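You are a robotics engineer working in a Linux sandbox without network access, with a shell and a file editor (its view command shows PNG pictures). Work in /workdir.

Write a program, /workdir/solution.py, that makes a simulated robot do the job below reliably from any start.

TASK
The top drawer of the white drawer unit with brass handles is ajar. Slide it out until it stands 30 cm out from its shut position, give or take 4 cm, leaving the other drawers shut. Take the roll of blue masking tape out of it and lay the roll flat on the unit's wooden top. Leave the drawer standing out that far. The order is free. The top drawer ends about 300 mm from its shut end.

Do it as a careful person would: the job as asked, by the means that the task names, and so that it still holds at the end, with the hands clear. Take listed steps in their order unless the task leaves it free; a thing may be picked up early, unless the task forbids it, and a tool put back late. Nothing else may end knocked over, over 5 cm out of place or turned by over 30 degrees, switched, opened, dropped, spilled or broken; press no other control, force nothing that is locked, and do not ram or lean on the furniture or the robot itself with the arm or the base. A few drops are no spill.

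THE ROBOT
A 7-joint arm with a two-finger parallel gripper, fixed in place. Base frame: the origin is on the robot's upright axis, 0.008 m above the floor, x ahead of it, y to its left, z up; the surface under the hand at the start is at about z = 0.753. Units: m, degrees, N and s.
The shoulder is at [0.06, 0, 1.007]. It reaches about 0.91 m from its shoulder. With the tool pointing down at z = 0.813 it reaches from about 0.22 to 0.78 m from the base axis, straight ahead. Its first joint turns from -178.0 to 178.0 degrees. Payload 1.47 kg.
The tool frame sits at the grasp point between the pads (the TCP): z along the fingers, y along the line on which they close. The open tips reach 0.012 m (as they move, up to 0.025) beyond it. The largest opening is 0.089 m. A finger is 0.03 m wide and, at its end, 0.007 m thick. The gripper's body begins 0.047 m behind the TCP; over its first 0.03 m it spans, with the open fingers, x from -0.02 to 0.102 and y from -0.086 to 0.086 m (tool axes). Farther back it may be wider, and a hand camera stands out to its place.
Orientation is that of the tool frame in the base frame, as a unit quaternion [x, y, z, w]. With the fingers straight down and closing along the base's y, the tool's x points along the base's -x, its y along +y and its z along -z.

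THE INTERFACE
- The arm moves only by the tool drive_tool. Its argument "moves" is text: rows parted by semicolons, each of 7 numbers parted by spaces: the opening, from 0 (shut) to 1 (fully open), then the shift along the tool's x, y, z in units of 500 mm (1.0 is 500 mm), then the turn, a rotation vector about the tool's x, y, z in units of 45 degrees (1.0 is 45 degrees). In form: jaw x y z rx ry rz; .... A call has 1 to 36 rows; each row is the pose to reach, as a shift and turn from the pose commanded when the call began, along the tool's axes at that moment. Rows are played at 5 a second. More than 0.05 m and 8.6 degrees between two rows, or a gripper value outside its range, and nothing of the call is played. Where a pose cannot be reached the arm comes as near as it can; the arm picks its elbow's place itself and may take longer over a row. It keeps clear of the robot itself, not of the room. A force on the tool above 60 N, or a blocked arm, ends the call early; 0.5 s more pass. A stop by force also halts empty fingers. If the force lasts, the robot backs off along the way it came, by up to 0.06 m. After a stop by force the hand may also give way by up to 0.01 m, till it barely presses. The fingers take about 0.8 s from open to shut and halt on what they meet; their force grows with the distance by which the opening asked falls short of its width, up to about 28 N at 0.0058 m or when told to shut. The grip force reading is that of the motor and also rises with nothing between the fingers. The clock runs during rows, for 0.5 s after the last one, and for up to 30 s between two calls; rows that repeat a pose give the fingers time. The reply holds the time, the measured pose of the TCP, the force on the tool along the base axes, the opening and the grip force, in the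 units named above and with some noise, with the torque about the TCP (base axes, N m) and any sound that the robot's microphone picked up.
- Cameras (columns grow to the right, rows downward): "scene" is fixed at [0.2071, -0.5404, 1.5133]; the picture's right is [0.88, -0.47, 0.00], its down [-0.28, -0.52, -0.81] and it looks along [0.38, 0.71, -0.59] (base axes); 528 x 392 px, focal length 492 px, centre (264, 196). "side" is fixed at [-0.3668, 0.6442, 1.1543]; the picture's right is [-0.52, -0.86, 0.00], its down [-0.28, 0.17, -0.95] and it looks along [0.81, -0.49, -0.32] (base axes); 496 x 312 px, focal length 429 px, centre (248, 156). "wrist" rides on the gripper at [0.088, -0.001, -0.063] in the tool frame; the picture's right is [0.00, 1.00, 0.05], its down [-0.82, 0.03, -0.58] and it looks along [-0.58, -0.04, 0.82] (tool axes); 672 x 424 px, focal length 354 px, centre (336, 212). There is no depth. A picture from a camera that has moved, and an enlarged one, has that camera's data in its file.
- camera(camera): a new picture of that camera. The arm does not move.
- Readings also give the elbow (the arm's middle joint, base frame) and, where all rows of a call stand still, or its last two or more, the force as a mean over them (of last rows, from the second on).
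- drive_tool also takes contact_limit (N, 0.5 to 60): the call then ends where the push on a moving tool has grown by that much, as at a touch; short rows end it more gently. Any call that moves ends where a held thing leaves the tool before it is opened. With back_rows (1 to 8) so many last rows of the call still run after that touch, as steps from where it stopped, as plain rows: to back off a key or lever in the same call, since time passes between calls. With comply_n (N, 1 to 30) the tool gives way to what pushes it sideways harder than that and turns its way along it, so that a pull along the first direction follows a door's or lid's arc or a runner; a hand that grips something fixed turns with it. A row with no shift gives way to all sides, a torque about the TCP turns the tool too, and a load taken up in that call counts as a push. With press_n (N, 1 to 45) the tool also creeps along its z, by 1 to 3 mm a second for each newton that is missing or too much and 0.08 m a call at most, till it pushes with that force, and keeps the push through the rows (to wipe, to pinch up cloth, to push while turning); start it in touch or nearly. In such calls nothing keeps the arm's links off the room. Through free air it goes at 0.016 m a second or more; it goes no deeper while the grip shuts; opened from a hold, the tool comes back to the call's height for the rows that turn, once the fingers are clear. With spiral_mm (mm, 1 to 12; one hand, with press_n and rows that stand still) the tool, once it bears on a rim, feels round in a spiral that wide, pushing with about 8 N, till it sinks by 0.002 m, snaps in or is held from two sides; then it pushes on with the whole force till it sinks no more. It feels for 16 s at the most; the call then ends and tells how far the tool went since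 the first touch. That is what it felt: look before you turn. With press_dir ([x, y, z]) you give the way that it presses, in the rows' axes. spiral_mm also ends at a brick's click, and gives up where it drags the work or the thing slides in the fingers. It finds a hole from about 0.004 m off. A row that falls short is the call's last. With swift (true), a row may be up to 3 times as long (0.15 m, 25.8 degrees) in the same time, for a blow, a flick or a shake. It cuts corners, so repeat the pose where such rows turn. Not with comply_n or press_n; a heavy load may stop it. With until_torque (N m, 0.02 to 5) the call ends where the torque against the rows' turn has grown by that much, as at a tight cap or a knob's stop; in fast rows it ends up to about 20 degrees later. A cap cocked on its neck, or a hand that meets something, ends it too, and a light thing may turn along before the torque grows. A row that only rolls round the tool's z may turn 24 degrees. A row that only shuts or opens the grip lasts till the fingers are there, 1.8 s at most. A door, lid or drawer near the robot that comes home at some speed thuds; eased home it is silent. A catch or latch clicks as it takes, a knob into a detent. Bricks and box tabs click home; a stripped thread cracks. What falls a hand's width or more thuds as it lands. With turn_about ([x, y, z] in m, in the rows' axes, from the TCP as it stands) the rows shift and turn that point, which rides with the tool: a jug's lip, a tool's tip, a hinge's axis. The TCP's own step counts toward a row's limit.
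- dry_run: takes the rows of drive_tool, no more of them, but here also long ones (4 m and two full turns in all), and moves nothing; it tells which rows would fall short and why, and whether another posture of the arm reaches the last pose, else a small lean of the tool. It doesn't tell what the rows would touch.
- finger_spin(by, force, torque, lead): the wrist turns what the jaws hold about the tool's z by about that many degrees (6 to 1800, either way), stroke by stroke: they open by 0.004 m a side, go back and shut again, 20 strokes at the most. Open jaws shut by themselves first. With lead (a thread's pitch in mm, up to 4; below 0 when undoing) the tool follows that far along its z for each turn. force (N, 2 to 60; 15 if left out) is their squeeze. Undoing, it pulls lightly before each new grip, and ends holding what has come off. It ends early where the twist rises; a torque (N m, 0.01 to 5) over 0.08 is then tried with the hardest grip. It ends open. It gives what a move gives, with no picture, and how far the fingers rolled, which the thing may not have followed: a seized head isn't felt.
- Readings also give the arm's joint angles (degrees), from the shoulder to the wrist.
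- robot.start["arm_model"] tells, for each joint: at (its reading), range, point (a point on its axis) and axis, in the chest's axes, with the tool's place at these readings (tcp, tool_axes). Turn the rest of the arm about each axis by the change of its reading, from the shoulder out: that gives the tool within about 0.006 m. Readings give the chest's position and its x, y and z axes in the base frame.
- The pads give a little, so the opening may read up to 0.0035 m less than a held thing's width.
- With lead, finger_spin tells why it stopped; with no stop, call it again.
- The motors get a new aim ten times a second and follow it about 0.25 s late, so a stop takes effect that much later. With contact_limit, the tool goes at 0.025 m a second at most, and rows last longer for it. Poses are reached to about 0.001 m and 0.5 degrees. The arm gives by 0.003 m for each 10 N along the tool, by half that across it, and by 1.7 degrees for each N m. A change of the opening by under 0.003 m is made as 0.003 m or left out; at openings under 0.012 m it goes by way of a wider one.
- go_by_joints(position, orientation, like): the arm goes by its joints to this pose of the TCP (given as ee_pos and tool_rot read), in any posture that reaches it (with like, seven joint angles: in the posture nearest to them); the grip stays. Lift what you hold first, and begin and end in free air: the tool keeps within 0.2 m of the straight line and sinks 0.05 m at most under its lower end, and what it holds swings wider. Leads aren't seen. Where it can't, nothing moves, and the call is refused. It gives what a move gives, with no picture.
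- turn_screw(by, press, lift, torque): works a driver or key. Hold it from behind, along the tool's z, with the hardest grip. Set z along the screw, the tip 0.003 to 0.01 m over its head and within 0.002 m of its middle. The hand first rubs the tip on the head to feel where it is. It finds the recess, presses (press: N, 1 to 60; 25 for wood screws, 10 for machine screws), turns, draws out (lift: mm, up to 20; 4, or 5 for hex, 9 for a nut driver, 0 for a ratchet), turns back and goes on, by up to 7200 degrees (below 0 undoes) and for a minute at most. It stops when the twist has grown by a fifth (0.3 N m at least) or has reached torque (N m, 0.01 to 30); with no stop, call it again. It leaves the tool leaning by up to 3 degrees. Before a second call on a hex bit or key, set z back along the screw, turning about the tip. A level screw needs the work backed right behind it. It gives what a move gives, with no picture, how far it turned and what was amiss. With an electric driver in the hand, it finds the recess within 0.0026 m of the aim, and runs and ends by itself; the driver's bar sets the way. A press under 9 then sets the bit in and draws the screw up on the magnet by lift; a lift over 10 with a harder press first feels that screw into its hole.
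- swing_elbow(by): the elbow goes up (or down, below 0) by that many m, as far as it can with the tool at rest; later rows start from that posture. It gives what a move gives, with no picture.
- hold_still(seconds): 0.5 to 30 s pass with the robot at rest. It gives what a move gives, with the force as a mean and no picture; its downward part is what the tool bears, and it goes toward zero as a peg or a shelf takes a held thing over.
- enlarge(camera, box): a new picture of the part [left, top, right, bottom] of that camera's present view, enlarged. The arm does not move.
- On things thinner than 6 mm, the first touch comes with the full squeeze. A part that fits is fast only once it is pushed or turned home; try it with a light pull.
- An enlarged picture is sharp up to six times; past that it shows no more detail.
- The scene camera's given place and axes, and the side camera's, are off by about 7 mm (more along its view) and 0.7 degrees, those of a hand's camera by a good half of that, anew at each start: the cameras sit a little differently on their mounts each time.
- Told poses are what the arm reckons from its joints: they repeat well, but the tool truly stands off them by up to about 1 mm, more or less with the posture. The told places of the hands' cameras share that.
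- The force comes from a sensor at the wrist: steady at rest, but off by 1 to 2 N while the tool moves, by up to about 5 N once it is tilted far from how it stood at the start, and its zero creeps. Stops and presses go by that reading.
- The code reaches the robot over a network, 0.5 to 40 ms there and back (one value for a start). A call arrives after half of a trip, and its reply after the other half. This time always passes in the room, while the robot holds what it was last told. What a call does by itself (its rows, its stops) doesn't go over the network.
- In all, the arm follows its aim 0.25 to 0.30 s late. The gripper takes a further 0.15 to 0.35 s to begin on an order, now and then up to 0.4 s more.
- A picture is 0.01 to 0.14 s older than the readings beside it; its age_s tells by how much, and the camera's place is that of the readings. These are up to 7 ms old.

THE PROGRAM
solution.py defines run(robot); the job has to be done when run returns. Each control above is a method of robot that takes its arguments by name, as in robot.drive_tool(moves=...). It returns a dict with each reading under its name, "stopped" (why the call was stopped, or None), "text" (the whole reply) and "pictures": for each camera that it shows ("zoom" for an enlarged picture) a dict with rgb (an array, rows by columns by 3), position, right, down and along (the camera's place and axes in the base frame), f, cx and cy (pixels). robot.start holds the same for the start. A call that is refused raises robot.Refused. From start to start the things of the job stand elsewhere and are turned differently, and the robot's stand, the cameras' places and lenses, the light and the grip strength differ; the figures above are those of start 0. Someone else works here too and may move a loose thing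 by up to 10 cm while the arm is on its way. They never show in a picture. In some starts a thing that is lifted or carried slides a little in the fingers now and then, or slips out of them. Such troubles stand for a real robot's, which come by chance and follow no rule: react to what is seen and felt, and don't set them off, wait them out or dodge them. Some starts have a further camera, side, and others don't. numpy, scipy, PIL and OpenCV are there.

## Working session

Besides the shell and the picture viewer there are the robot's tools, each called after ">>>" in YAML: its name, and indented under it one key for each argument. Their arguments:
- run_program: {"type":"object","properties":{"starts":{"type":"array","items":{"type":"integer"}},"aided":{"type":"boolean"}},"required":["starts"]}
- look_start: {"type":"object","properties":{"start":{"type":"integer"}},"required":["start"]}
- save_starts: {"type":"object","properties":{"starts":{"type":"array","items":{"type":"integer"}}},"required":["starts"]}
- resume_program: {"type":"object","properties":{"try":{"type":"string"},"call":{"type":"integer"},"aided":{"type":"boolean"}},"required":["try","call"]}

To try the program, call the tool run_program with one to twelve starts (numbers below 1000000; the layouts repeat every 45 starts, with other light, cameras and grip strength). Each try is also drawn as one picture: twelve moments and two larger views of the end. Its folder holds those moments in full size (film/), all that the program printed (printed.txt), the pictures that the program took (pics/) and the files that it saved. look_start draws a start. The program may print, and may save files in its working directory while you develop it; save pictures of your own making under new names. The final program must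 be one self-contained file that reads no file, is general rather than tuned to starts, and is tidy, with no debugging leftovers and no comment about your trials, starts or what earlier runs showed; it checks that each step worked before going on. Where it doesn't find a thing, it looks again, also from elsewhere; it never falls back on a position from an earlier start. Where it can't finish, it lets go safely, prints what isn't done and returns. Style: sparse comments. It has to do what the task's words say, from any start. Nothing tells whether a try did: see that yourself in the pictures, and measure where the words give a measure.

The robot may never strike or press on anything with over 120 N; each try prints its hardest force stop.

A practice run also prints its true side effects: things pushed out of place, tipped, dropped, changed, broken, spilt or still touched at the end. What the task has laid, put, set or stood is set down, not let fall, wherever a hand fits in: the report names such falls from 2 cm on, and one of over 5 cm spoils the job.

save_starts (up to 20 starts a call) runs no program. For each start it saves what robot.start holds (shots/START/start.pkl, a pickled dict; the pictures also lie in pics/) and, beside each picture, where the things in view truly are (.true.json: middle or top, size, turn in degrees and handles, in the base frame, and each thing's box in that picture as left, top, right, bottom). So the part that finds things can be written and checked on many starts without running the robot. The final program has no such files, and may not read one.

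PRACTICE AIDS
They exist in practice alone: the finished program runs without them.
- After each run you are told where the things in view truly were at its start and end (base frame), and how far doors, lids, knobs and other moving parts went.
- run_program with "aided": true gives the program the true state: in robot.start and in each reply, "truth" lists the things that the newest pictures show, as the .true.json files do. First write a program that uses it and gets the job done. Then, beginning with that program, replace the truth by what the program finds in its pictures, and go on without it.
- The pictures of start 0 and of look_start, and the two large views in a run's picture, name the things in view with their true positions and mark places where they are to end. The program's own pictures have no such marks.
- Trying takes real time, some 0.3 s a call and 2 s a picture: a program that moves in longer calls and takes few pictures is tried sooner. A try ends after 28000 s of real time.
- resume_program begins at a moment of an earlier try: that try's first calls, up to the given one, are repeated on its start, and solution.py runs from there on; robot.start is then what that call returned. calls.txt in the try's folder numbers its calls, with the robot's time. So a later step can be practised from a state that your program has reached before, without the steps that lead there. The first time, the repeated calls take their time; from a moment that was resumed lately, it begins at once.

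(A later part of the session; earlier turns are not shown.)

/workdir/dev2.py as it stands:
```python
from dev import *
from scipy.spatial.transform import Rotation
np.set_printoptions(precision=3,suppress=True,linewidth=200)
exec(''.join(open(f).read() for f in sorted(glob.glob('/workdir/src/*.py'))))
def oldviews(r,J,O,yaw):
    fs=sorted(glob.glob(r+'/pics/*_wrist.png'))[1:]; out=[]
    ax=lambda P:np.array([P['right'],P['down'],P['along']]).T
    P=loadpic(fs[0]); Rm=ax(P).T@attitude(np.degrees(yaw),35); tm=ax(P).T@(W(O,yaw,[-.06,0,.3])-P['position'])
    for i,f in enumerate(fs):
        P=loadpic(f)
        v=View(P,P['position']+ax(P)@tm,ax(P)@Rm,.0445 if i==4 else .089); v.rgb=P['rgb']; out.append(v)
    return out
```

```bash
cd /workdir && cat src/a_head.py src/d_plan.py
```

```text
"""Open the top drawer to 30 cm and lay the roll of tape from it on the unit's top.

Planning is done in the unit's frame: its origin is the middle of the wooden top's
front edge, x points into the unit, y to the left and z up.
"""
import itertools

import cv2
import numpy as np
from scipy import ndimage
from scipy.optimize import least_squares
from scipy.spatial.transform import Rotation

GOAL = 0.30
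UP = np.array([0.0, 0.0, 1.0])
CELL = 0.003

# The drawer unit.
ROUGH_HEIGHT = 0.777
TOP_HALF, TOP_DEPTH, TOP_THICK = 0.236, 0.57, 0.016
PANEL_HALF, PANEL_THICK, PANEL_TOP, PANEL_SHUT = 0.223, 0.018, -0.022, 0.0148
BOX_HALF, BOX_WALL, BOX_TOP, FLOOR = 0.178, 0.012, -0.048, -0.105
RAIL_FRONT, RAIL_BOTTOM = 0.024, -0.036

# The roll: usual radius; its height and its cardboard core as shares of the radius.
ROLL_RADIUS, ROLL_HEIGHT, ROLL_CORE = 0.056, 0.44, 0.72

# The hand.
JAW_MAX, TIP, FINGER_HALF = 0.089, 0.025, 0.015
CORNER = np.array([-FINGER_HALF, 0.0, TIP])
PINCH_OPENING, TIP_GAP, MAX_STRETCH, UNDER_TOP = 0.045, 0.0045, 0.632, 0.078

# Room kept round the carried roll, and how far it may sag in the fingers.
CARRY_GAP, DROOP = 0.005, 0.024

# Where the hand goes to look at the top: position, heading and lean.
TOP_VIEWS = (((0.12, 0.08, 0.27), 10, 38), ((0.21, -0.09, 0.25), 0, 38))


class Failure(Exception):
    pass


def turn_z(angle):
    c, s = np.cos(angle), np.sin(angle)
    return np.array([[c, -s, 0], [s, c, 0], [0, 0, 1]])


def attitude(heading, lean=0.0):
    """Fingers down and leaning toward the heading, which is the camera's side."""
    turn = Rotation.from_euler("ZY", [heading, -lean], degrees=True)
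    return turn.as_matrix() @ np.diag([1.0, -1.0, -1.0])


def disc(radius):
    return cv2.getStructuringElement(cv2.MORPH_ELLIPSE, (2 * radius + 1, 2 * radius + 1))


def shell(low, high, spacing):
    axes = [np.linspace(a, b, int(np.ceil(abs(b - a) / spacing)) + 1) for a, b in zip(low, high)]
    points = np.stack(np.meshgrid(*axes), axis=-1).reshape(-1, 3)
    return points[(np.isclose(points, low) | np.isclose(points, high)).any(axis=1)]


def hand_points(opening, camera):
    """The outside of the hand and wrist in the tool's frame."""
    half = opening / 2
    parts = [shell((-0.021, -0.052, -0.055), (0.021, 0.052, -0.047), 0.018),
             shell((-0.029, -0.052, -0.09), (0.029, 0.052, -0.055), 0.018),
             shell((-0.054, -0.022, -0.115), (-0.03, 0.022, -0.075), 0.025),
             shell((-0.04, -0.045, -0.29), (0.04, 0.045, -0.12), 0.03),
             shell((-0.022, -0.016, -0.03), (0.022, 0.016, 0.002), 0.022) @ camera[1].T + camera[0]]
    for side in (-1, 1):
        for out, z0, z1 in ((0.008, 0.015, TIP), (0.013, -0.019, 0.015), (0.03, -0.033, -0.019), (0.05, -0.06, -0.035)):
            parts.append(shell((-FINGER_HALF, side * half, z0), (FINGER_HALF, side * (half + out), z1), 0.017))
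    return np.vstack(parts)


def pinch_pose(roll, heading, lean, side):
    """One finger in the roll's hole and one outside it, their lowest corner just above the surface."""
    axes, angle = attitude(heading, lean), np.radians(lean)
    depth = ROLL_HEIGHT * roll[3] - TIP_GAP
    ahead = (depth * np.tan(angle) - 2 * FINGER_HALF * np.cos(angle)) / 2
    corner = roll[:3] + turn_z(np.radians(heading)) @ (ahead, side * 0.76 * roll[3], TIP_GAP)
    return corner - axes @ CORNER, axes


def reach_pose(corner, heading):
    """Shut fingers with their lowest corner at a point, as flat as passing under the top needs."""
    depth = corner[0] + 0.052 * abs(np.sin(np.radians(heading)))
    axes = attitude(heading, np.interp(depth, (0.01, 0.025, 0.04, 0.05, 0.06), (50, 60, 72, 77, 79)))
    return corner - axes @ CORNER, axes


def shifted(pose, shift):
    return pose[0] + shift, pose[1]


class Planner:
    """Chooses how to take the roll and where to lay it, in the unit's frame."""

    def __init__(self, camera, shoulder, opening, top, floor=None):
        self.shoulder, self.opening, self.top, self.floor = shoulder, opening, top, floor
        self.open_hand, self.shut_hand = hand_points(PINCH_OPENING, camera), hand_points(0.0, camera)
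        surroundings = [((-1, TOP_HALF + 0.06, -1), (1, 1, 1)),
                        ((0.1, -1, -1), (1, -TOP_HALF - 0.05, 0.13)),
                        ((-1, -1, -1), (1, -TOP_HALF, -0.01)),
                        ((-1, -1, -1), (-opening, 1, -0.01))]
        self.boxes = np.vstack([furniture(opening), surroundings])

    def room(self, points):
        return np.minimum(box_distance(points, self.boxes), self.top.distance(points)).min(axis=-1)

    def floor_room(self, points):
        return self.floor.distance(points).min() if self.floor else 1.0

    @staticmethod
    def swept(hand, poses):
        return np.vstack([position + hand @ axes.T for position, axes in poses])

    def bearing(self, points):
        return np.degrees(np.arctan2(points[..., 1] - self.shoulder[1], points[..., 0] - self.shoulder[0]))

    def stretch(self, positions, axes):
        """Distance from the shoulder to the wrist."""
        wrist = positions - 0.247 * axes[:, 2] - self.shoulder
        along = wrist @ axes[:, 2]
        return np.hypot(along, np.sqrt((wrist * wrist).sum(axis=-1) - along ** 2) - 0.076)

    def panel_pose(self, opening):
        poses = [(np.array([PANEL_SHUT - opening, y, PANEL_TOP + TIP - 0.018]), attitude(90))
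                 for y in (0.06, 0.09, 0.03, 0.12, 0.0, -0.03)]
        return max(poses, key=lambda pose: min(self.top.distance(self.swept(self.open_hand, [pose])).min(), 0.015))

    def way_out(self, roll, pose):
        """Poses that take the pinched roll up, away from the drawer's walls and out from under the top."""
        lift = 0.028 * UP
        if roll[2] > RAIL_BOTTOM:
            return [shifted(pose, lift)]
        low = np.array([RAIL_FRONT + BOX_WALL - self.opening, -BOX_HALF]) + roll[3]
        high = np.array([0.0, BOX_HALF]) - roll[3]
        clear = np.r_[roll[:2].clip(low + 0.018, high - 0.018) - roll[:2], 0]
        if clear[0] >= 0:
            return [shifted(pose, lift), shifted(pose, lift + clear)]
        back = pose[1][:, 2] * lift[2] / pose[1][2, 2]
        back[1] = np.clip(back[1], min(low[1] + 0.006 - roll[1], 0), max(high[1] - 0.006 - roll[1], 0))
        return [shifted(pose, back), shifted(pose, (min(back[0], clear[0]), clear[1], lift[2]))]

    def grasps(self, roll):
        found = []
        for lean, cost in ((0, 0.002), (20, 0.0), (35, 0.001), (45, 0.01)):
            for heading in range(-50, 181, 10):
                for side in (-1, 1):
                    pose = pinch_pose(roll, heading, lean, side)
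                    way = [pose] + self.way_out(roll, pose)
                    points = self.swept(self.open_hand, way + [shifted(way[-1], 0.04 * UP)])
                    room = self.room(points[points[:, 2] > roll[2] + 0.012])
                    if room > 0.004 and self.stretch(*pose) < MAX_STRETCH:
                        loose = self.floor_room(points)
                        score = (min(room, 0.015) + min(loose, 0.008) + 4 * min(loose, 0) - cost
                                 - 2e-5 * abs(heading - self.bearing(pose[0])))
                        found.append((score, heading, lean, side))
        return sorted(found, reverse=True)

    def spots(self, radius, avoid):
        points = grid(np.arange(0.04, 0.4, 0.006), np.arange(-0.198, 0.2, 0.006), 0.0).reshape(-1, 3)
        gap = self.top.distance(points) - radius
        margin = np.minimum(points[:, 0], TOP_HALF - np.abs(points[:, 1])) - radius
        score = (gap.clip(None, 0.025) + 2 * gap.clip(None, 0.01) + 0.5 * margin.clip(None, 0.025)
                 + 2 * margin.clip(None, 0.005) - 0.03 * points[:, 0])
        keep = (gap > 0.002) & (margin > -0.012)
        for place in avoid:
            score -= 0.05 * (np.linalg.norm(points[:, :2] - place[:2], axis=1) < 0.05)
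        return points[keep], score[keep]

    def placements(self, spots, radius, lean, side):
        found = []
        for heading in range(-75, 136, 15):
            offset, axes = pinch_pose(np.array([0, 0, 0, radius]), heading, lean, side)
            stretch = self.stretch(spots[0] + offset, axes)
            score = spots[1] - 0.3 * (stretch - 0.6).clip(0) - 6e-5 * np.abs(heading - self.bearing(spots[0]))
            chosen = [k for k in np.argsort(-score) if stretch[k] < MAX_STRETCH][:60]
            if chosen:
                hand = offset + self.open_hand @ axes.T
                room = self.room(spots[0][chosen, None] + hand[(hand[:, 2] > 0.015) & (hand[:, 2] < 0.15)])
                score = score[chosen] + room.clip(None, 0.015) + 2 * room.clip(None, 0.006)
                if room[score.argmax()] > 0:
                    found.append((score.max(), heading, np.r_[spots[0][chosen[score.argmax()]], radius]))
        return sorted(found, key=lambda entry: -entry[0])

    def route(self, start, end, outline):
        """A way for the roll's middle that passes beside the things on the top rather than over them."""
        routes = []
        for via in [(start + end) / 2, *itertools.product((end[0] / 2, end[0]), (0.06, 0.03, 0.0, -0.03))]:
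            corners = np.array([start, via, end])
            marks = np.r_[0, np.linalg.norm(np.diff(corners, axis=0), axis=1).cumsum()]
            steps = np.linspace(0, marks[-1], max(13, int(marks[-1] / 0.019) + 2))
            route = np.column_stack([np.interp(steps, marks, axis) for axis in corners.T] + [0 * steps])
            gaps = self.top.distance(route[:, None] + outline + 0.031 * UP).min(axis=1)
            routes.append((marks[-1] * (0.014 - gaps.clip(-0.02, 0.012).mean()), route))
        return min(routes, key=lambda entry: entry[0])[1]

    def carry(self, roll, grasp, spot, end_heading):
        """Poses from the pinch to just above the spot, as low as the things on the top allow."""
        heading, lean, side = grasp
        pose = pinch_pose(roll, *grasp)
        way = self.way_out(roll, pose)
        outline = np.array([turn_z(angle) @ (share * roll[3], 0, 0)
                            for angle in np.arange(0, 6.3, 0.3) for share in (0.5, 1)])
        route = self.route(roll[:2] + (way[-1][0] - pose[0])[:2], spot[:2], outline)
        levels = max(0.035, roll[2] + 0.028) + np.arange(0, 0.09, 0.01)
        over, heights = [], []
        for middle, angle in zip(route, np.linspace(heading, end_heading, len(route))):
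            over.append(pinch_pose(np.r_[middle, roll[3]], angle, lean, side))
            points = np.vstack([middle + outline, self.swept(self.open_hand, over[-1:])]) - DROOP * UP
            clear = self.top.distance(points + levels[:, None, None] * UP).min(axis=1).clip(None, CARRY_GAP)
            heights.append(levels[clear.argmax()])
        return way + [shifted(pose, height * UP) for pose, height in zip(over, ndimage.maximum_filter1d(heights, 5))]

    def transfers(self, roll, avoid):
        """Candidates (grasp, spot, heading there), the best first."""
        spots, placements, ranked = self.spots(roll[3], avoid), {}, []
        for score, heading, lean, side in self.grasps(roll):
            if (lean, side) not in placements:
                placements[lean, side] = self.placements(spots, roll[3], lean, side)[:4]
            ranked += [(score + more, (heading, lean, side), spot, end) for more, end, spot in placements[lean, side]]
        return [entry[1:] for entry in sorted(ranked, key=lambda entry: -entry[0])]

    def drag(self, roll):
        """Heading, and the way of a fingertip that draws the roll out by the top of its near wall; or None."""
        best, edge = (-np.inf, None), roll[0] - roll[3]
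        for heading, length, aside in itertools.product((-25, -20, -15, -10, -5, -2, 5), (0.02, 0.04, 0.06, 0.08, 0.1),
                                                        (0.0, 0.02, -0.02, 0.04, -0.04, 0.06)):
            reach = UNDER_TOP - 0.052 * abs(np.sin(np.radians(heading)))
            start = np.array([np.clip(reach, edge + 0.005, edge + 0.01), roll[1], roll[2] + ROLL_HEIGHT * roll[3]])
            way = np.linspace(0, 1, 25)[:, None] * (-length, aside, 0)
            hand = self.swept(self.shut_hand, [reach_pose(corner, heading) for corner in start + way[::4]])
            room = min(box_distance(hand, self.boxes[2:]).min(), self.top.distance(hand).min())
            if edge > reach + 0.012 or room < 0.001 or abs(roll[1] + aside) + roll[3] > BOX_HALF + 0.005:
                continue
            gap = self.floor_room(roll[:3] + way[6:]) - roll[3]
            score = (3 * min(reach - edge, 0.008) + min(room, 0.008) + min(self.floor_room(hand), 0.004)
                     + 0.3 * min(gap, 0.01) + min(gap, 0) - 0.1 * abs(max(roll[0], 0) + 0.04 - length)
                     - 0.05 * abs(aside) - 0.08 * max(0, -0.04 - roll[1] - aside) - 1e-4 * abs(heading + 12))
            if score > best[0]:
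                best = (score, (heading, start + way))
        return best[1]
```

```bash
cd /workdir && cat src/e_arm.py src/f_job.py
```

```text
def subdivide(poses, step, turn):
    out = []
    for (p0, r0), (p1, r1) in zip(poses, poses[1:]):
        vector = Rotation.from_matrix(r0.T @ r1).as_rotvec()
        count = int(max(np.linalg.norm(p1 - p0) / step, np.degrees(np.linalg.norm(vector)) / turn)) + 1
        for t in np.arange(1, count + 1) / count:
            out.append((p0 + t * (p1 - p0), r0 @ Rotation.from_rotvec(t * vector).as_matrix()))
    return out


class Arm:
    """Moves and kinematics in the base frame. A pose is (TCP position, tool axes)."""

    def __init__(self, robot):
        self.robot, self.reply = robot, robot.start
        self.opening = JAW_MAX
        model, chest = robot.start["arm_model"], np.array(robot.start["chest position"])
        self.rest, self.limits = np.array(model["at"]), np.array(model["range"])
        self.pivots, self.spindles = chest + model["point"], np.array(model["axis"])
        self.rest_pose = chest + model["tcp"], np.array(model["tool_axes"]).T
        self.shoulder = self.pivots[0]

    @property
    def pose(self):
        return np.array(self.reply["ee_pos"]), Rotation.from_quat(self.reply["tool_rot"]).as_matrix()

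    @property
    def joints(self):
        return np.array(self.reply["joint angles"])

    @property
    def width(self):
        return self.reply["grip_width"]

    @property
    def holding(self):
        return self.opening == 0.0 and self.width > 0.012

    def follow(self, poses, step=0.04, turn=7.0, **options):
        """Drive through the poses; False if the move was stopped on the way."""
        poses = subdivide([self.pose] + list(poses), step, turn)
        for first in range(0, len(poses), 36):
            position, axes = self.pose
            rows = [[self.opening / JAW_MAX, *(axes.T @ (p - position) / 0.5),
                     *(Rotation.from_matrix(axes.T @ r).as_rotvec(degrees=True) / 45)]
                    for p, r in poses[first:first + 36]]
            moves = "; ".join(" ".join(f"{value:.5f}" for value in row) for row in rows)
            self.reply = self.robot.drive_tool(moves=moves, **options)
            if self.reply["stopped"]:
                return False
        return True

    def grip(self, opening):
        self.opening = min(opening, JAW_MAX)
        self.follow([self.pose] * 2)

    def look(self):
        self.reply = self.robot.hold_still(seconds=0.5)
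        picture = self.robot.camera(camera="wrist")["pictures"]["wrist"]
        return View(picture, *self.pose, self.width)

    def raise_elbow(self):
        """Bring the elbow back up if it has swung out to one side."""
        pivots = self.chain(self.joints)[2] - self.shoulder
        sideways = np.cross(UP, pivots[4])
        if abs(pivots[3] @ sideways) > 0.12 * np.linalg.norm(sideways):
            try:
                self.reply = self.robot.swing_elbow(by=0.2)
            except self.robot.Refused:
                pass

    def unwind_to(self, pose):
        """Reach a pose in free air with the elbow up and the wrist unwound."""
        bearing = np.degrees(np.arctan2(*(pose[0] - self.shoulder)[1::-1]))
        for _ in range(2):
            try:
                self.reply = self.robot.go_by_joints(
                    position=pose[0].tolist(), orientation=Rotation.from_matrix(pose[1]).as_quat().tolist(),
                    like=[float(bearing), -30, 0, 110, 0, 60, 0])
                return not self.reply["stopped"]
            except self.robot.Refused:
                position, axes = self.pose
                if not self.follow([(position, axes @ turn_z(-np.radians(self.joints[6])))]):
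                    return False
                self.raise_elbow()
        return self.follow([pose])

    def chain(self, joints):
        turns = Rotation.from_rotvec(self.spindles * np.radians(joints - self.rest)[:, None]).as_matrix()
        rotation, shift, pivots, spindles = np.eye(3), np.zeros(3), [], []
        for pivot, spindle, turn in zip(self.pivots, self.spindles, turns):
            pivots.append(rotation @ pivot + shift)
            spindles.append(rotation @ spindle)
            rotation = rotation @ turn
            shift = pivots[-1] - rotation @ pivot
        return rotation @ self.rest_pose[0] + shift, rotation @ self.rest_pose[1], np.array(pivots), np.array(spindles)

    def rehearse(self, poses, joints):
        """The joints after following the poses, or None if the arm would be strained."""
        for goal, goal_axes in subdivide([self.chain(joints)[:2]] + list(poses), 0.03, 6.0):
            for _ in range(3):
                position, axes, pivots, spindles = self.chain(joints)
                error = np.r_[4 * (goal - position), Rotation.from_matrix(goal_axes @ axes.T).as_rotvec()]
                jacobian = np.hstack([4 * np.cross(spindles, position - pivots), spindles]).T
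                damped = jacobian @ jacobian.T + 1e-3 * np.eye(6)
                joints = joints + np.degrees(jacobian.T @ np.linalg.solve(damped, error))
            slack = np.minimum(joints - self.limits[:, 0], self.limits[:, 1] - joints)
            if np.linalg.norm(error) > 0.005 or slack.min() < 12 or joints[5] < 8 or pivots[3, 2] < self.shoulder[2]:
                return None
        return joints


class Job:
    def __init__(self, robot):
        self.arm = Arm(robot)
        position, axes = self.arm.pose
        view = View(robot.start["pictures"]["wrist"], position, axes, self.arm.width)
        self.camera = axes.T @ (view.position - position), axes.T @ view.axes
        self.fit = self.white = self.top = self.floor = self.opening = self.radius = None
        self.views, self.bad_spots = [], []
        self.widest = 0.42

    def to_base(self, pose):
        turn = turn_z(self.fit[3])
        return self.fit[:3] + turn @ pose[0], turn @ pose[1]

    def to_unit(self, point):
        return turn_z(self.fit[3]).T @ (point - self.fit[:3])

    @property
    def pose(self):
        position, axes = self.arm.pose
        return self.to_unit(position), turn_z(self.fit[3]).T @ axes

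    @property
    def corner(self):
        position, axes = self.pose
        return position + axes @ CORNER

    def planner(self):
        return Planner(self.camera, self.to_unit(self.arm.shoulder), self.opening, self.top, self.floor)

    def move(self, *poses, **options):
        return self.arm.follow([self.to_base(pose) for pose in poses], **options)

    def feel(self, *poses, limit=4.0, step=0.005):
        """Move slowly; True if the way was free."""
        return self.move(*poses, step=step, turn=3.0, contact_limit=limit)

    def travel(self, pose):
        """Go to a pose in free air, passing above the things on the top."""
        here = self.pose
        way = [shifted(end, max(0.0, 0.12 - end[0][2]) * UP) for end in (here, pose)] + [pose]
        if not self.move(*way):
            raise Failure("the arm met something on its way")
        self.arm.raise_elbow()

    def unwind(self):
        """Return to a posture with all joints far from their stops."""
        pose = np.array([-0.06, -0.06, 0.25]), attitude(50, 10)
        self.travel(pose)
        if not self.arm.unwind_to(self.to_base(pose)):
            raise Failure("the arm met something on its way")
        self.arm.raise_elbow()

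    def look_from(self, position, heading, lean):
        self.travel((np.array(position, float), attitude(heading, lean)))
        return self.arm.look()

    def find_unit(self):
        arm, views, score = self.arm, [], 0.0
        first = 25 if arm.pose[0][1] > 0 else -25
        for bearing in (first, 0, -first, -2 * first, 2 * first):
            pose = arm.shoulder + turn_z(np.radians(bearing)) @ (0.37, 0, 0.15), attitude(bearing, 42)
            if not (arm.follow([pose]) if views else arm.unwind_to(pose)):
                raise Failure("the arm met something while looking for the drawer unit")
            views.append(arm.look())
            score, fit = search_unit(views, arm.shoulder)
            if score > 3.4:
                break
        if score < 2.6:
            raise Failure("the drawer unit wasn't found")
        self.fit = fit
        for place in (((-0.06, 0, 0.3), 0, 35), *TOP_VIEWS, ((0, 0, 0.2), 90, 10)):
            self.views.append(self.look_from(*place))
            self.fit, agreement = refine_unit(self.views, self.fit)
        if agreement < 0.5:
            raise Failure("the drawer unit's edges weren't made out")
        panel = grid([PANEL_SHUT - self.fit[10]], np.arange(-0.2, 0.2, 0.01), PANEL_TOP)
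        self.white = np.nanmedian(self.views[0].read(panel, self.fit)[0], axis=0)
        self.opening = self.fit[10]
        self.top = map_top(self.views, self.fit)

    def feel_height(self):
        """Touch the panel's upper face, since the pictures leave the height a few millimetres in doubt."""
        pose = self.planner().panel_pose(self.opening)
        self.arm.opening = 0.0
        self.travel(shifted(pose, 0.045 * UP))
        self.views.append(self.arm.look())
        if self.feel(pose, limit=3.0, step=0.002):
            raise Failure("the drawer's front wasn't where it was seen")
        height = self.arm.pose[0][2] - TIP - PANEL_TOP
        self.move(shifted(self.pose, 0.015 * UP))
        self.fit, _ = refine_unit(self.views, self.fit, height)
        self.opening = self.fit[10]
        self.top = map_top(self.views[:-1], self.fit)

    def take_panel(self):
        for _ in range(3):
            pose = self.planner().panel_pose(self.opening)
            gap = self.opening - PANEL_SHUT - PANEL_THICK / 2
            self.arm.opening = float(np.clip(gap + 0.008, 0.028, 0.07))
            above = shifted(pose, 0.035 * UP)
            if np.linalg.norm(above[0] - self.pose[0]) > 0.03:
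                self.travel(above)
            self.arm.grip(self.arm.opening)
            if self.feel(above, pose, limit=5.0):
                opened = self.arm.opening
                self.arm.grip(0.0)
                if abs(self.arm.width - PANEL_THICK) < 0.005:
                    return
                self.arm.grip(opened)
            self.look_at_drawer()
        raise Failure("the drawer's front couldn't be gripped")

    def slide_drawer(self, target):
        """Slide the drawer by its front; the robot's own stand may stop it short."""
        self.take_panel()
        position, axes = self.pose

        def at(opening):
            return np.array([PANEL_SHUT - opening, *position[1:]]), axes

        if target < self.opening or self.opening < 0.24:
            self.move(at(target if target < self.opening else 0.25), step=0.012)
        if target > self.opening:
            free = self.feel(at(target), limit=8.0)
            if not free and PANEL_SHUT - self.pose[0][0] < GOAL - 0.03:
                free = self.feel(at(target), limit=30.0)
            if not free or np.dot(self.arm.reply["force"], turn_z(self.fit[3])[:, 0]) > 6:
                self.move(shifted(self.pose, (0.002, 0, 0)))
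                self.widest = PANEL_SHUT - self.pose[0][0]
        self.opening = PANEL_SHUT - self.pose[0][0]
        self.arm.grip(0.04)
        self.move(shifted(self.pose, 0.05 * UP))

    def look_at_drawer(self):
        view = self.look_from((-self.opening / 2, 0.02, 0.22), 90, 22)
        seen = measure_opening(view, self.fit, self.opening)
        if seen is not None and abs(seen - self.opening) > 0.005:
            self.opening = seen
        return view, seen

    def spot_roll(self, views, level, near=None):
        return find_roll(views, self.fit, self.white, self.opening, level, self.radius, near)

    def locate_roll(self):
        """Look into the drawer, under the top and on the top."""
        views = [self.look_at_drawer()[0]]
        roll, _ = self.spot_roll(views, FLOOR)
        if roll is None or roll[0] > -0.03:
            views.append(self.look_from((-0.16, 0, 0.06), 170, -25))
            self.travel((np.array([-0.15, 0, 0.12]), attitude(80)))
        else:
            views.append(self.look_from((roll[0], np.clip(roll[1], -0.05, 0.05), 0.12), 110, 5))
        roll, quality = self.spot_roll(views, FLOOR)
        if roll is None:
            views = [self.look_from(*place) for place in (((0, 0, 0.3), 0, 35), *TOP_VIEWS)]
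            roll, _ = self.spot_roll(views, 0.0)
            return None if roll is None else self.inspect_top(roll)
        if self.radius is None and quality > 0.7 and roll[0] < 0.05:
            self.radius = roll[3]
        if roll[2] < FLOOR + 0.006:
            roll[2] = FLOOR
        self.floor = map_floor(views, self.fit, self.opening, roll)
        return roll

    def inspect_top(self, place):
        """The roll near a place on the top, seen from two sides."""
        x, y = min(place[0], 0.29), np.clip(place[1], -0.1, 0.06)
        views = [self.look_from((x - 0.05, y + aside, 0.2), 10, 40) for aside in (-0.08, 0.08)]
        return self.spot_roll(views, 0.0, place)[0]

    def lies_well(self, roll):
        inside = min(roll[0], TOP_HALF - abs(roll[1])) - roll[3]
        return abs(roll[2]) < 0.008 and inside > -0.018 and self.top.distance(roll[:3] * (1, 1, 0)) > roll[3] - 0.006

    def choose_transfer(self, roll):
        planner, reached = self.planner(), {}
        for grasp, spot, heading in planner.transfers(roll, self.bad_spots)[:240]:
            pose = pinch_pose(roll, *grasp)
            way_in = planner.way_out(roll, pose)[::-1] + [pose]
            if grasp not in reached:
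                way = [shifted(way_in[0], max(0.0, 0.12 - way_in[0][0][2]) * UP)] + way_in
                reached[grasp] = self.arm.rehearse(map(self.to_base, way), self.arm.joints)
            if reached[grasp] is not None:
                way = planner.carry(roll, grasp, spot, heading) + [pinch_pose(spot, heading, *grasp[1:])]
                if self.arm.rehearse(map(self.to_base, way), reached[grasp]) is not None:
                    return way_in, way, spot
        return None

    def draw_out(self, roll):
        """Rest the shut fingertips on a roll that lies too deep to pinch, and draw it forward."""
        plan = self.planner().drag(roll)
        if plan is None:
            raise Failure("the roll lies too far back in the drawer to be reached")
        heading, way = plan

        def hover(corner):
            return [np.array([x, corner[1], corner[2] + np.interp(x, (0.0, 0.05), (0.008, 0.003))])
                    for x in np.linspace(min(corner[0] - 0.01, -0.04), corner[0], 25)]

        inward, swung = hover(way[0]), (np.array([-0.07, 0.0, 0.12]), attitude(-25, 50))
        self.arm.opening = 0.0
        self.travel(swung)
        self.travel(reach_pose(inward[0] + 0.025 * UP, heading))
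        if not self.feel(*(reach_pose(corner, heading) for corner in inward), limit=3.0):
            self.move(shifted(self.pose, (-0.001, 0, 0)))
        unloaded = self.arm.reply["force"][2]
        resting = not self.feel(shifted(self.pose, (way[0, 2] - 0.006 - self.corner[2]) * UP), limit=3.0, step=0.002)
        start = self.corner
        if resting and start[0] > way[0, 0] - 0.02:
            outward = [reach_pose(corner, heading) for corner in way + start - way[0]]
            self.move(*outward[:1] * 6, *outward, step=0.01,
                      press_n=float(max(4.0 + unloaded, 1.0)), press_dir=(-self.pose[1][2]).tolist())
        end = np.r_[self.corner[:2], way[0, 2]]
        self.feel(*(reach_pose(corner, heading) for corner in hover(end)[::-1]), limit=8.0)
        self.travel(swung)

    def pick(self, roll, way_in):
        self.arm.opening = PINCH_OPENING
        self.travel(shifted(way_in[0], 0.04 * UP))
        again, _ = find_roll([self.arm.look()], self.fit, self.white, self.opening, roll[2], roll[3])
        if again is None or np.linalg.norm(again[:2] - roll[:2]) > 0.013:
            return False
        self.feel(*way_in)
        if np.linalg.norm(self.pose[0] - way_in[-1][0]) < 0.008:
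            self.arm.grip(0.0)
            if 0.014 < self.arm.width < 0.036:
                return True
            self.arm.grip(PINCH_OPENING)
        self.feel(shifted(self.pose, (way_in[0][0][2] - self.pose[0][2]) * UP), limit=8.0)
        self.feel(way_in[0], limit=15.0)
        return False

    def lay(self, way):
        """Carry the roll over and set it down; False if it was lost on the way."""
        if not (self.move(*way[:-1], step=0.02, turn=5.0) and self.arm.holding):
            if self.arm.holding:
                self.set_down()
            return False
        self.feel(shifted(way[-1], -0.008 * UP), limit=3.0, step=0.004)
        if self.arm.holding and self.pose[0][2] > way[-1][0][2] + 0.004:
            self.feel(way[-1], limit=10.0, step=0.003)
        arrived = self.arm.holding
        self.let_go()
        return arrived

    def set_down(self):
        self.feel(shifted(self.pose, (FLOOR - self.corner[2]) * UP))
        self.let_go()

    def let_go(self):
        self.arm.grip(max(self.arm.width + 0.016, 0.04))
        self.feel(shifted(self.pose, -0.045 * self.pose[1][:, 2]), limit=15.0)

    def transfer(self, roll, way_in, way, spot):
        if not self.pick(roll, way_in):
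            print("The roll wasn't gripped where it had been seen; looking again.")
            return False
        if not self.lay(way):
            print("The roll didn't arrive in the fingers; looking again.")
            return False
        laid = self.inspect_top(spot)
        if laid is None or not self.lies_well(laid):
            print("The roll doesn't lie flat and free; looking again.")
            self.bad_spots.append(spot)
            return False
        return True

    def move_roll(self):
        last_drag, futile = np.full(2, np.inf), 0
        for _ in range(20):
            roll = self.locate_roll()
            in_drawer = roll is None or roll[2] < RAIL_BOTTOM
            depth = 0.15 if roll is None else roll[0]
            if in_drawer and depth > -0.025 and self.opening < self.widest - 0.008:
                self.slide_drawer(min(self.opening + depth + 0.075, self.widest + 0.003))
                continue
            if roll is None:
                raise Failure("the roll of tape wasn't found")
            if np.abs(self.arm.joints[:3]).max() > 90:
                self.unwind()
            plan = self.choose_transfer(roll)
            far_back = in_drawer and depth > -0.07
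            if plan is None and not far_back:
                self.unwind()
                plan = self.choose_transfer(roll)
            if plan is not None:
                if self.transfer(roll, *plan):
                    return
            elif far_back:
                futile += np.linalg.norm(roll[:2] - last_drag) < 0.004
                if futile > 2:
                    raise Failure("the roll didn't follow the fingertips")
                last_drag = roll[:2]
                self.draw_out(roll)
            elif in_drawer or not self.lies_well(roll):
                raise Failure("there is no safe way to take the roll and lay it down")
            else:
                return
        raise Failure("the roll didn't come to lie flat on the top")

    def set_drawer(self):
        for attempt in range(4):
            target = min(GOAL, self.widest - 0.004)
            _, seen = self.look_at_drawer()
            if abs(self.opening - target) < 0.01 and (seen is not None or attempt):
                break
            self.slide_drawer(target)
        if abs(self.opening - GOAL) > 0.037:
            raise Failure(f"the drawer stands {100 * self.opening:.0f} cm out")

    def open_drawer(self):
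        self.find_unit()
        self.feel_height()
        self.slide_drawer(GOAL)

    def withdraw(self):
        if self.arm.holding:
            self.set_down()
        if self.fit is not None:
            if self.corner[2] < 0 and self.corner[0] > -0.03:
                self.feel(shifted(self.pose, (-0.03 - self.corner[0], 0, 0)), limit=15.0)
            self.feel(shifted(self.pose, max(0.0, 0.2 - self.pose[0][2]) * UP), limit=15.0)

    def attempt(self, step):
        try:
            step()
            return True
        except (Failure, self.arm.robot.Refused) as trouble:
            print(f"Stopped: {trouble}")
            if step != self.withdraw:
                self.attempt(self.withdraw)
            return False


def run(robot):
    job = Job(robot)
    opened = job.attempt(job.open_drawer)
    roll_laid = opened and job.attempt(job.move_roll)
    drawer_set = opened and job.attempt(job.set_drawer)
    if not roll_laid:
        print("Not done: the roll of tape doesn't lie flat on the unit's top.")
    if not drawer_set:
        print("Not done: the top drawer doesn't stand 30 cm out.")
    if roll_laid and drawer_set:
        print(f"Done: the roll lies on the top and the drawer stands {100 * job.opening:.0f} cm out.")
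```

View /workdir/runs/031_start32/film.png

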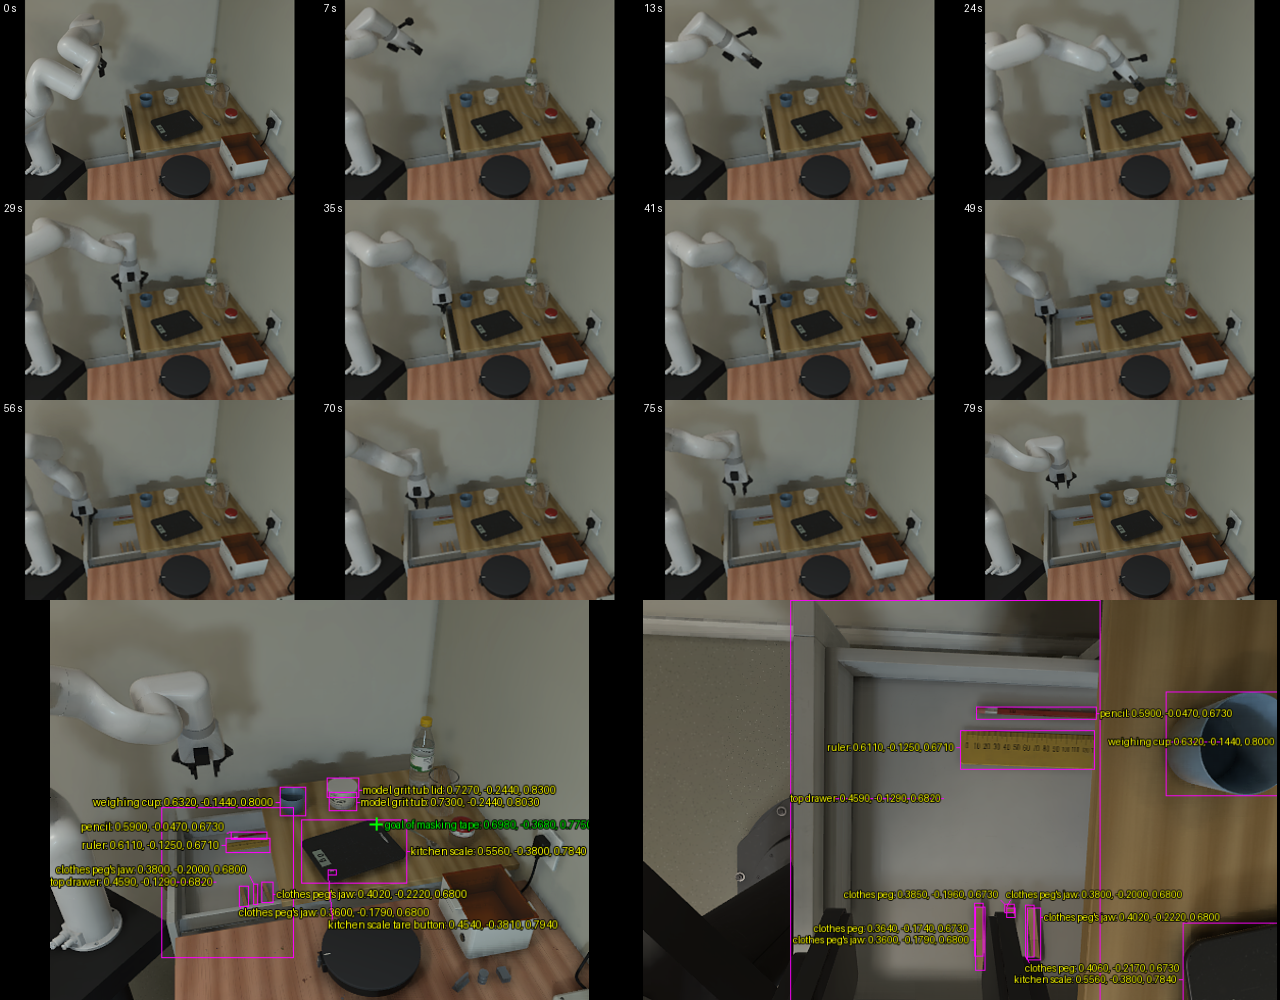

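```bash
cd /workdir && cat runs/031_start32/calls.txt | cut -c1-160 | tail -50; ls runs/031_start32/pics; cat t8.py; cat trace.py; cat dev3.py; cat s.sh
```

```text
1 3.1 s go_by_joints
2 4.1 s hold_still
3 4.2 s camera
4 7.3 s drive_tool
5 8.4 s hold_still
6 8.4 s camera
7 12.2 s drive_tool
8 13.2 s hold_still
9 13.3 s camera
10 17.7 s drive_tool
11 18.7 s hold_still
12 18.8 s camera
13 21.0 s drive_tool
14 22.1 s hold_still
15 22.1 s camera
16 24.3 s drive_tool
17 25.3 s hold_still
18 25.4 s camera
19 29.4 s drive_tool
20 30.5 s hold_still
21 30.5 s camera
22 33.8 s drive_tool
23 34.8 s hold_still
24 34.9 s camera
25 38.2 s drive_tool
26 39.0 s drive_tool
27 40.7 s drive_tool
28 43.1 s drive_tool
29 44.9 s drive_tool
30 49.5 s drive_tool
31 51.0 s drive_tool
32 52.3 s drive_tool
33 53.1 s drive_tool
34 56.3 s drive_tool
35 57.3 s drive_tool
36 59.5 s drive_tool
37 60.6 s hold_still
38 60.6 s camera
39 64.4 s drive_tool
40 65.5 s hold_still
41 65.5 s camera
42 69.5 s drive_tool
43 74.9 s drive_tool
44 76.7 s drive_tool
45 77.7 s hold_still
46 77.8 s camera
47 78.6 s drive_tool
000_scene.json
000_scene.png
000_side.json
000_side.png
000_wrist.json
000_wrist.png
003_wrist.json
003_wrist.png
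007_wrist.json
007_wrist.png
011_wrist.json
011_wrist.png
015_wrist.json
015_wrist.png
018_wrist.json
018_wrist.png
022_wrist.json
022_wrist.png
026_wrist.json
026_wrist.png
030_wrist.json
030_wrist.png
047_wrist.json
047_wrist.png
051_wrist.json
051_wrist.png
058_wrist.json
058_wrist.png
from dev import *
import sys
fs=sorted(glob.glob(f'runs/{sys.argv[1]}/pics/*_wrist.png'))[int(sys.argv[2]):int(sys.argv[3])]
sheet([cv2.resize(loadpic(f)['rgb'],(448,283),interpolation=cv2.INTER_AREA) for f in fs],3,'pics/w.png',[os.path.basename(f) for f in fs])


# ---- dev tracing
import functools, pickle, time
np.set_printoptions(precision=3, suppress=True, linewidth=200)
_L = open('log.txt', 'w'); _J = []; _V = []
def _log(*a): print(*a, file=_L, flush=True)
def _wrap(cls, name, after):
    f = getattr(cls, name)
    def g(s, *a, **k):
        t = time.process_time(); r = f(s, *a, **k); after(s, a, k, r, time.process_time() - t); return r
    setattr(cls, name, g)
def _follow(s, a, k, r, t):
    j = _J[0]; R = s.reply
    p = j.pose[0] if j.fit is not None else s.pose[0]
    miss = np.linalg.norm(s.pose[0] - a[0][-1][0])
    _log('   ', R['clock'], p, 'miss %.0f' % (miss * 1000), np.round(R['joint angles']).astype(int), 'F', R['force'], 'w', R['grip_width'], k.get('contact_limit', ''), (R['stopped'] or '')[8:60], 'SHORT' if 'reach' in R['text'] else '')
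def _look(s, a, k, r, t):
    _V.append((s.pose, s.width)); _log('  pic', len(_V)); j = _J[0]
    pickle.dump(dict(V=_V, fit=j.fit, white=j.white, camera=j.camera), open('state.pkl', 'wb'))
_wrap(Job, '__init__', lambda s, a, k, r, t: _J.append(s))
_wrap(Arm, 'follow', _follow); _wrap(Arm, 'look', _look)
for _n in 'find_unit feel_height slide_drawer locate_roll inspect_top lies_well draw_out pick lay set_drawer'.split():
    _wrap(Job, _n, lambda s, a, k, r, t, n=_n: _log(n, r, 'opening %.3f' % s.opening, s.fit if n in ('find_unit', 'feel_height') else ''))
_wrap(Job, 'look_at_drawer', lambda s, a, k, r, t: _log(' seen opening', r[1]))
def _ang(R): return int(round(np.degrees(np.arctan2(R[1, 0], R[0, 0])))), int(round(np.degrees(np.arcsin(R[2, 0]))))
_wrap(Job, 'choose_transfer', lambda s, a, k, r, t: _log('plan', r and (_ang(r[0][-1][1]), _ang(r[1][-1][1]), r[2], 'h %.3f' % (r[1][-2][0][2] - r[1][-1][0][2])), '%.1fs' % t))
_wrap(Planner, 'drag', lambda s, a, k, r, t: _log('dragplan', r and (r[0], r[1][0], r[1][-1])))
def _fn(name, fmt):
    f = globals()[name]
    def g(*a, **k):
        r = f(*a, **k); _log(' ' + name, fmt(r)); return r
    globals()[name] = g
_fn('search_unit', lambda r: (round(float(r[0]), 2), r[1][:4])); _fn('refine_unit', lambda r: (r[0][:4], round(float(r[1]), 2))); _fn('find_roll', lambda r: (r[0], round(float(r[1]), 2)))

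_wrap(Arm, 'unwind_to', lambda s, a, k, r, t: _log('unwound', r, s.joints, s.reply['elbow']))
from dev2 import *
import pickle
class Rb: pass
def replay(run):
    st=pickle.load(open(f'runs/{run}/state.pkl','rb')); fs=sorted(glob.glob(f'runs/{run}/pics/*_wrist.png'))[1:]
    vs=[]
    for f,(pose,w) in zip(fs,st['V']):
        P=loadpic(f); v=View(P,*pose,w); v.rgb=P['rgb']; v.tool=pose; vs.append(v)
    rb=Rb(); rb.start,_=load_start(4); job=Job(rb); job.fit=st['fit']; job.white=st['white']; job.camera=st['camera']
    n=open(f'runs/{run}/log.txt').read().count('search_unit')
    job.views=vs[n:n+5]; job.top=map_top(vs[n:n+4],job.fit)
    return job,vs[n:]
for d in "$@"; do echo == $d; grep -E '^(plan|locate|inspect|pick False|lay False|dragplan|lies_well False)|SHORT|left the|blocked' $d/log.txt | cut -c1-140; done
```

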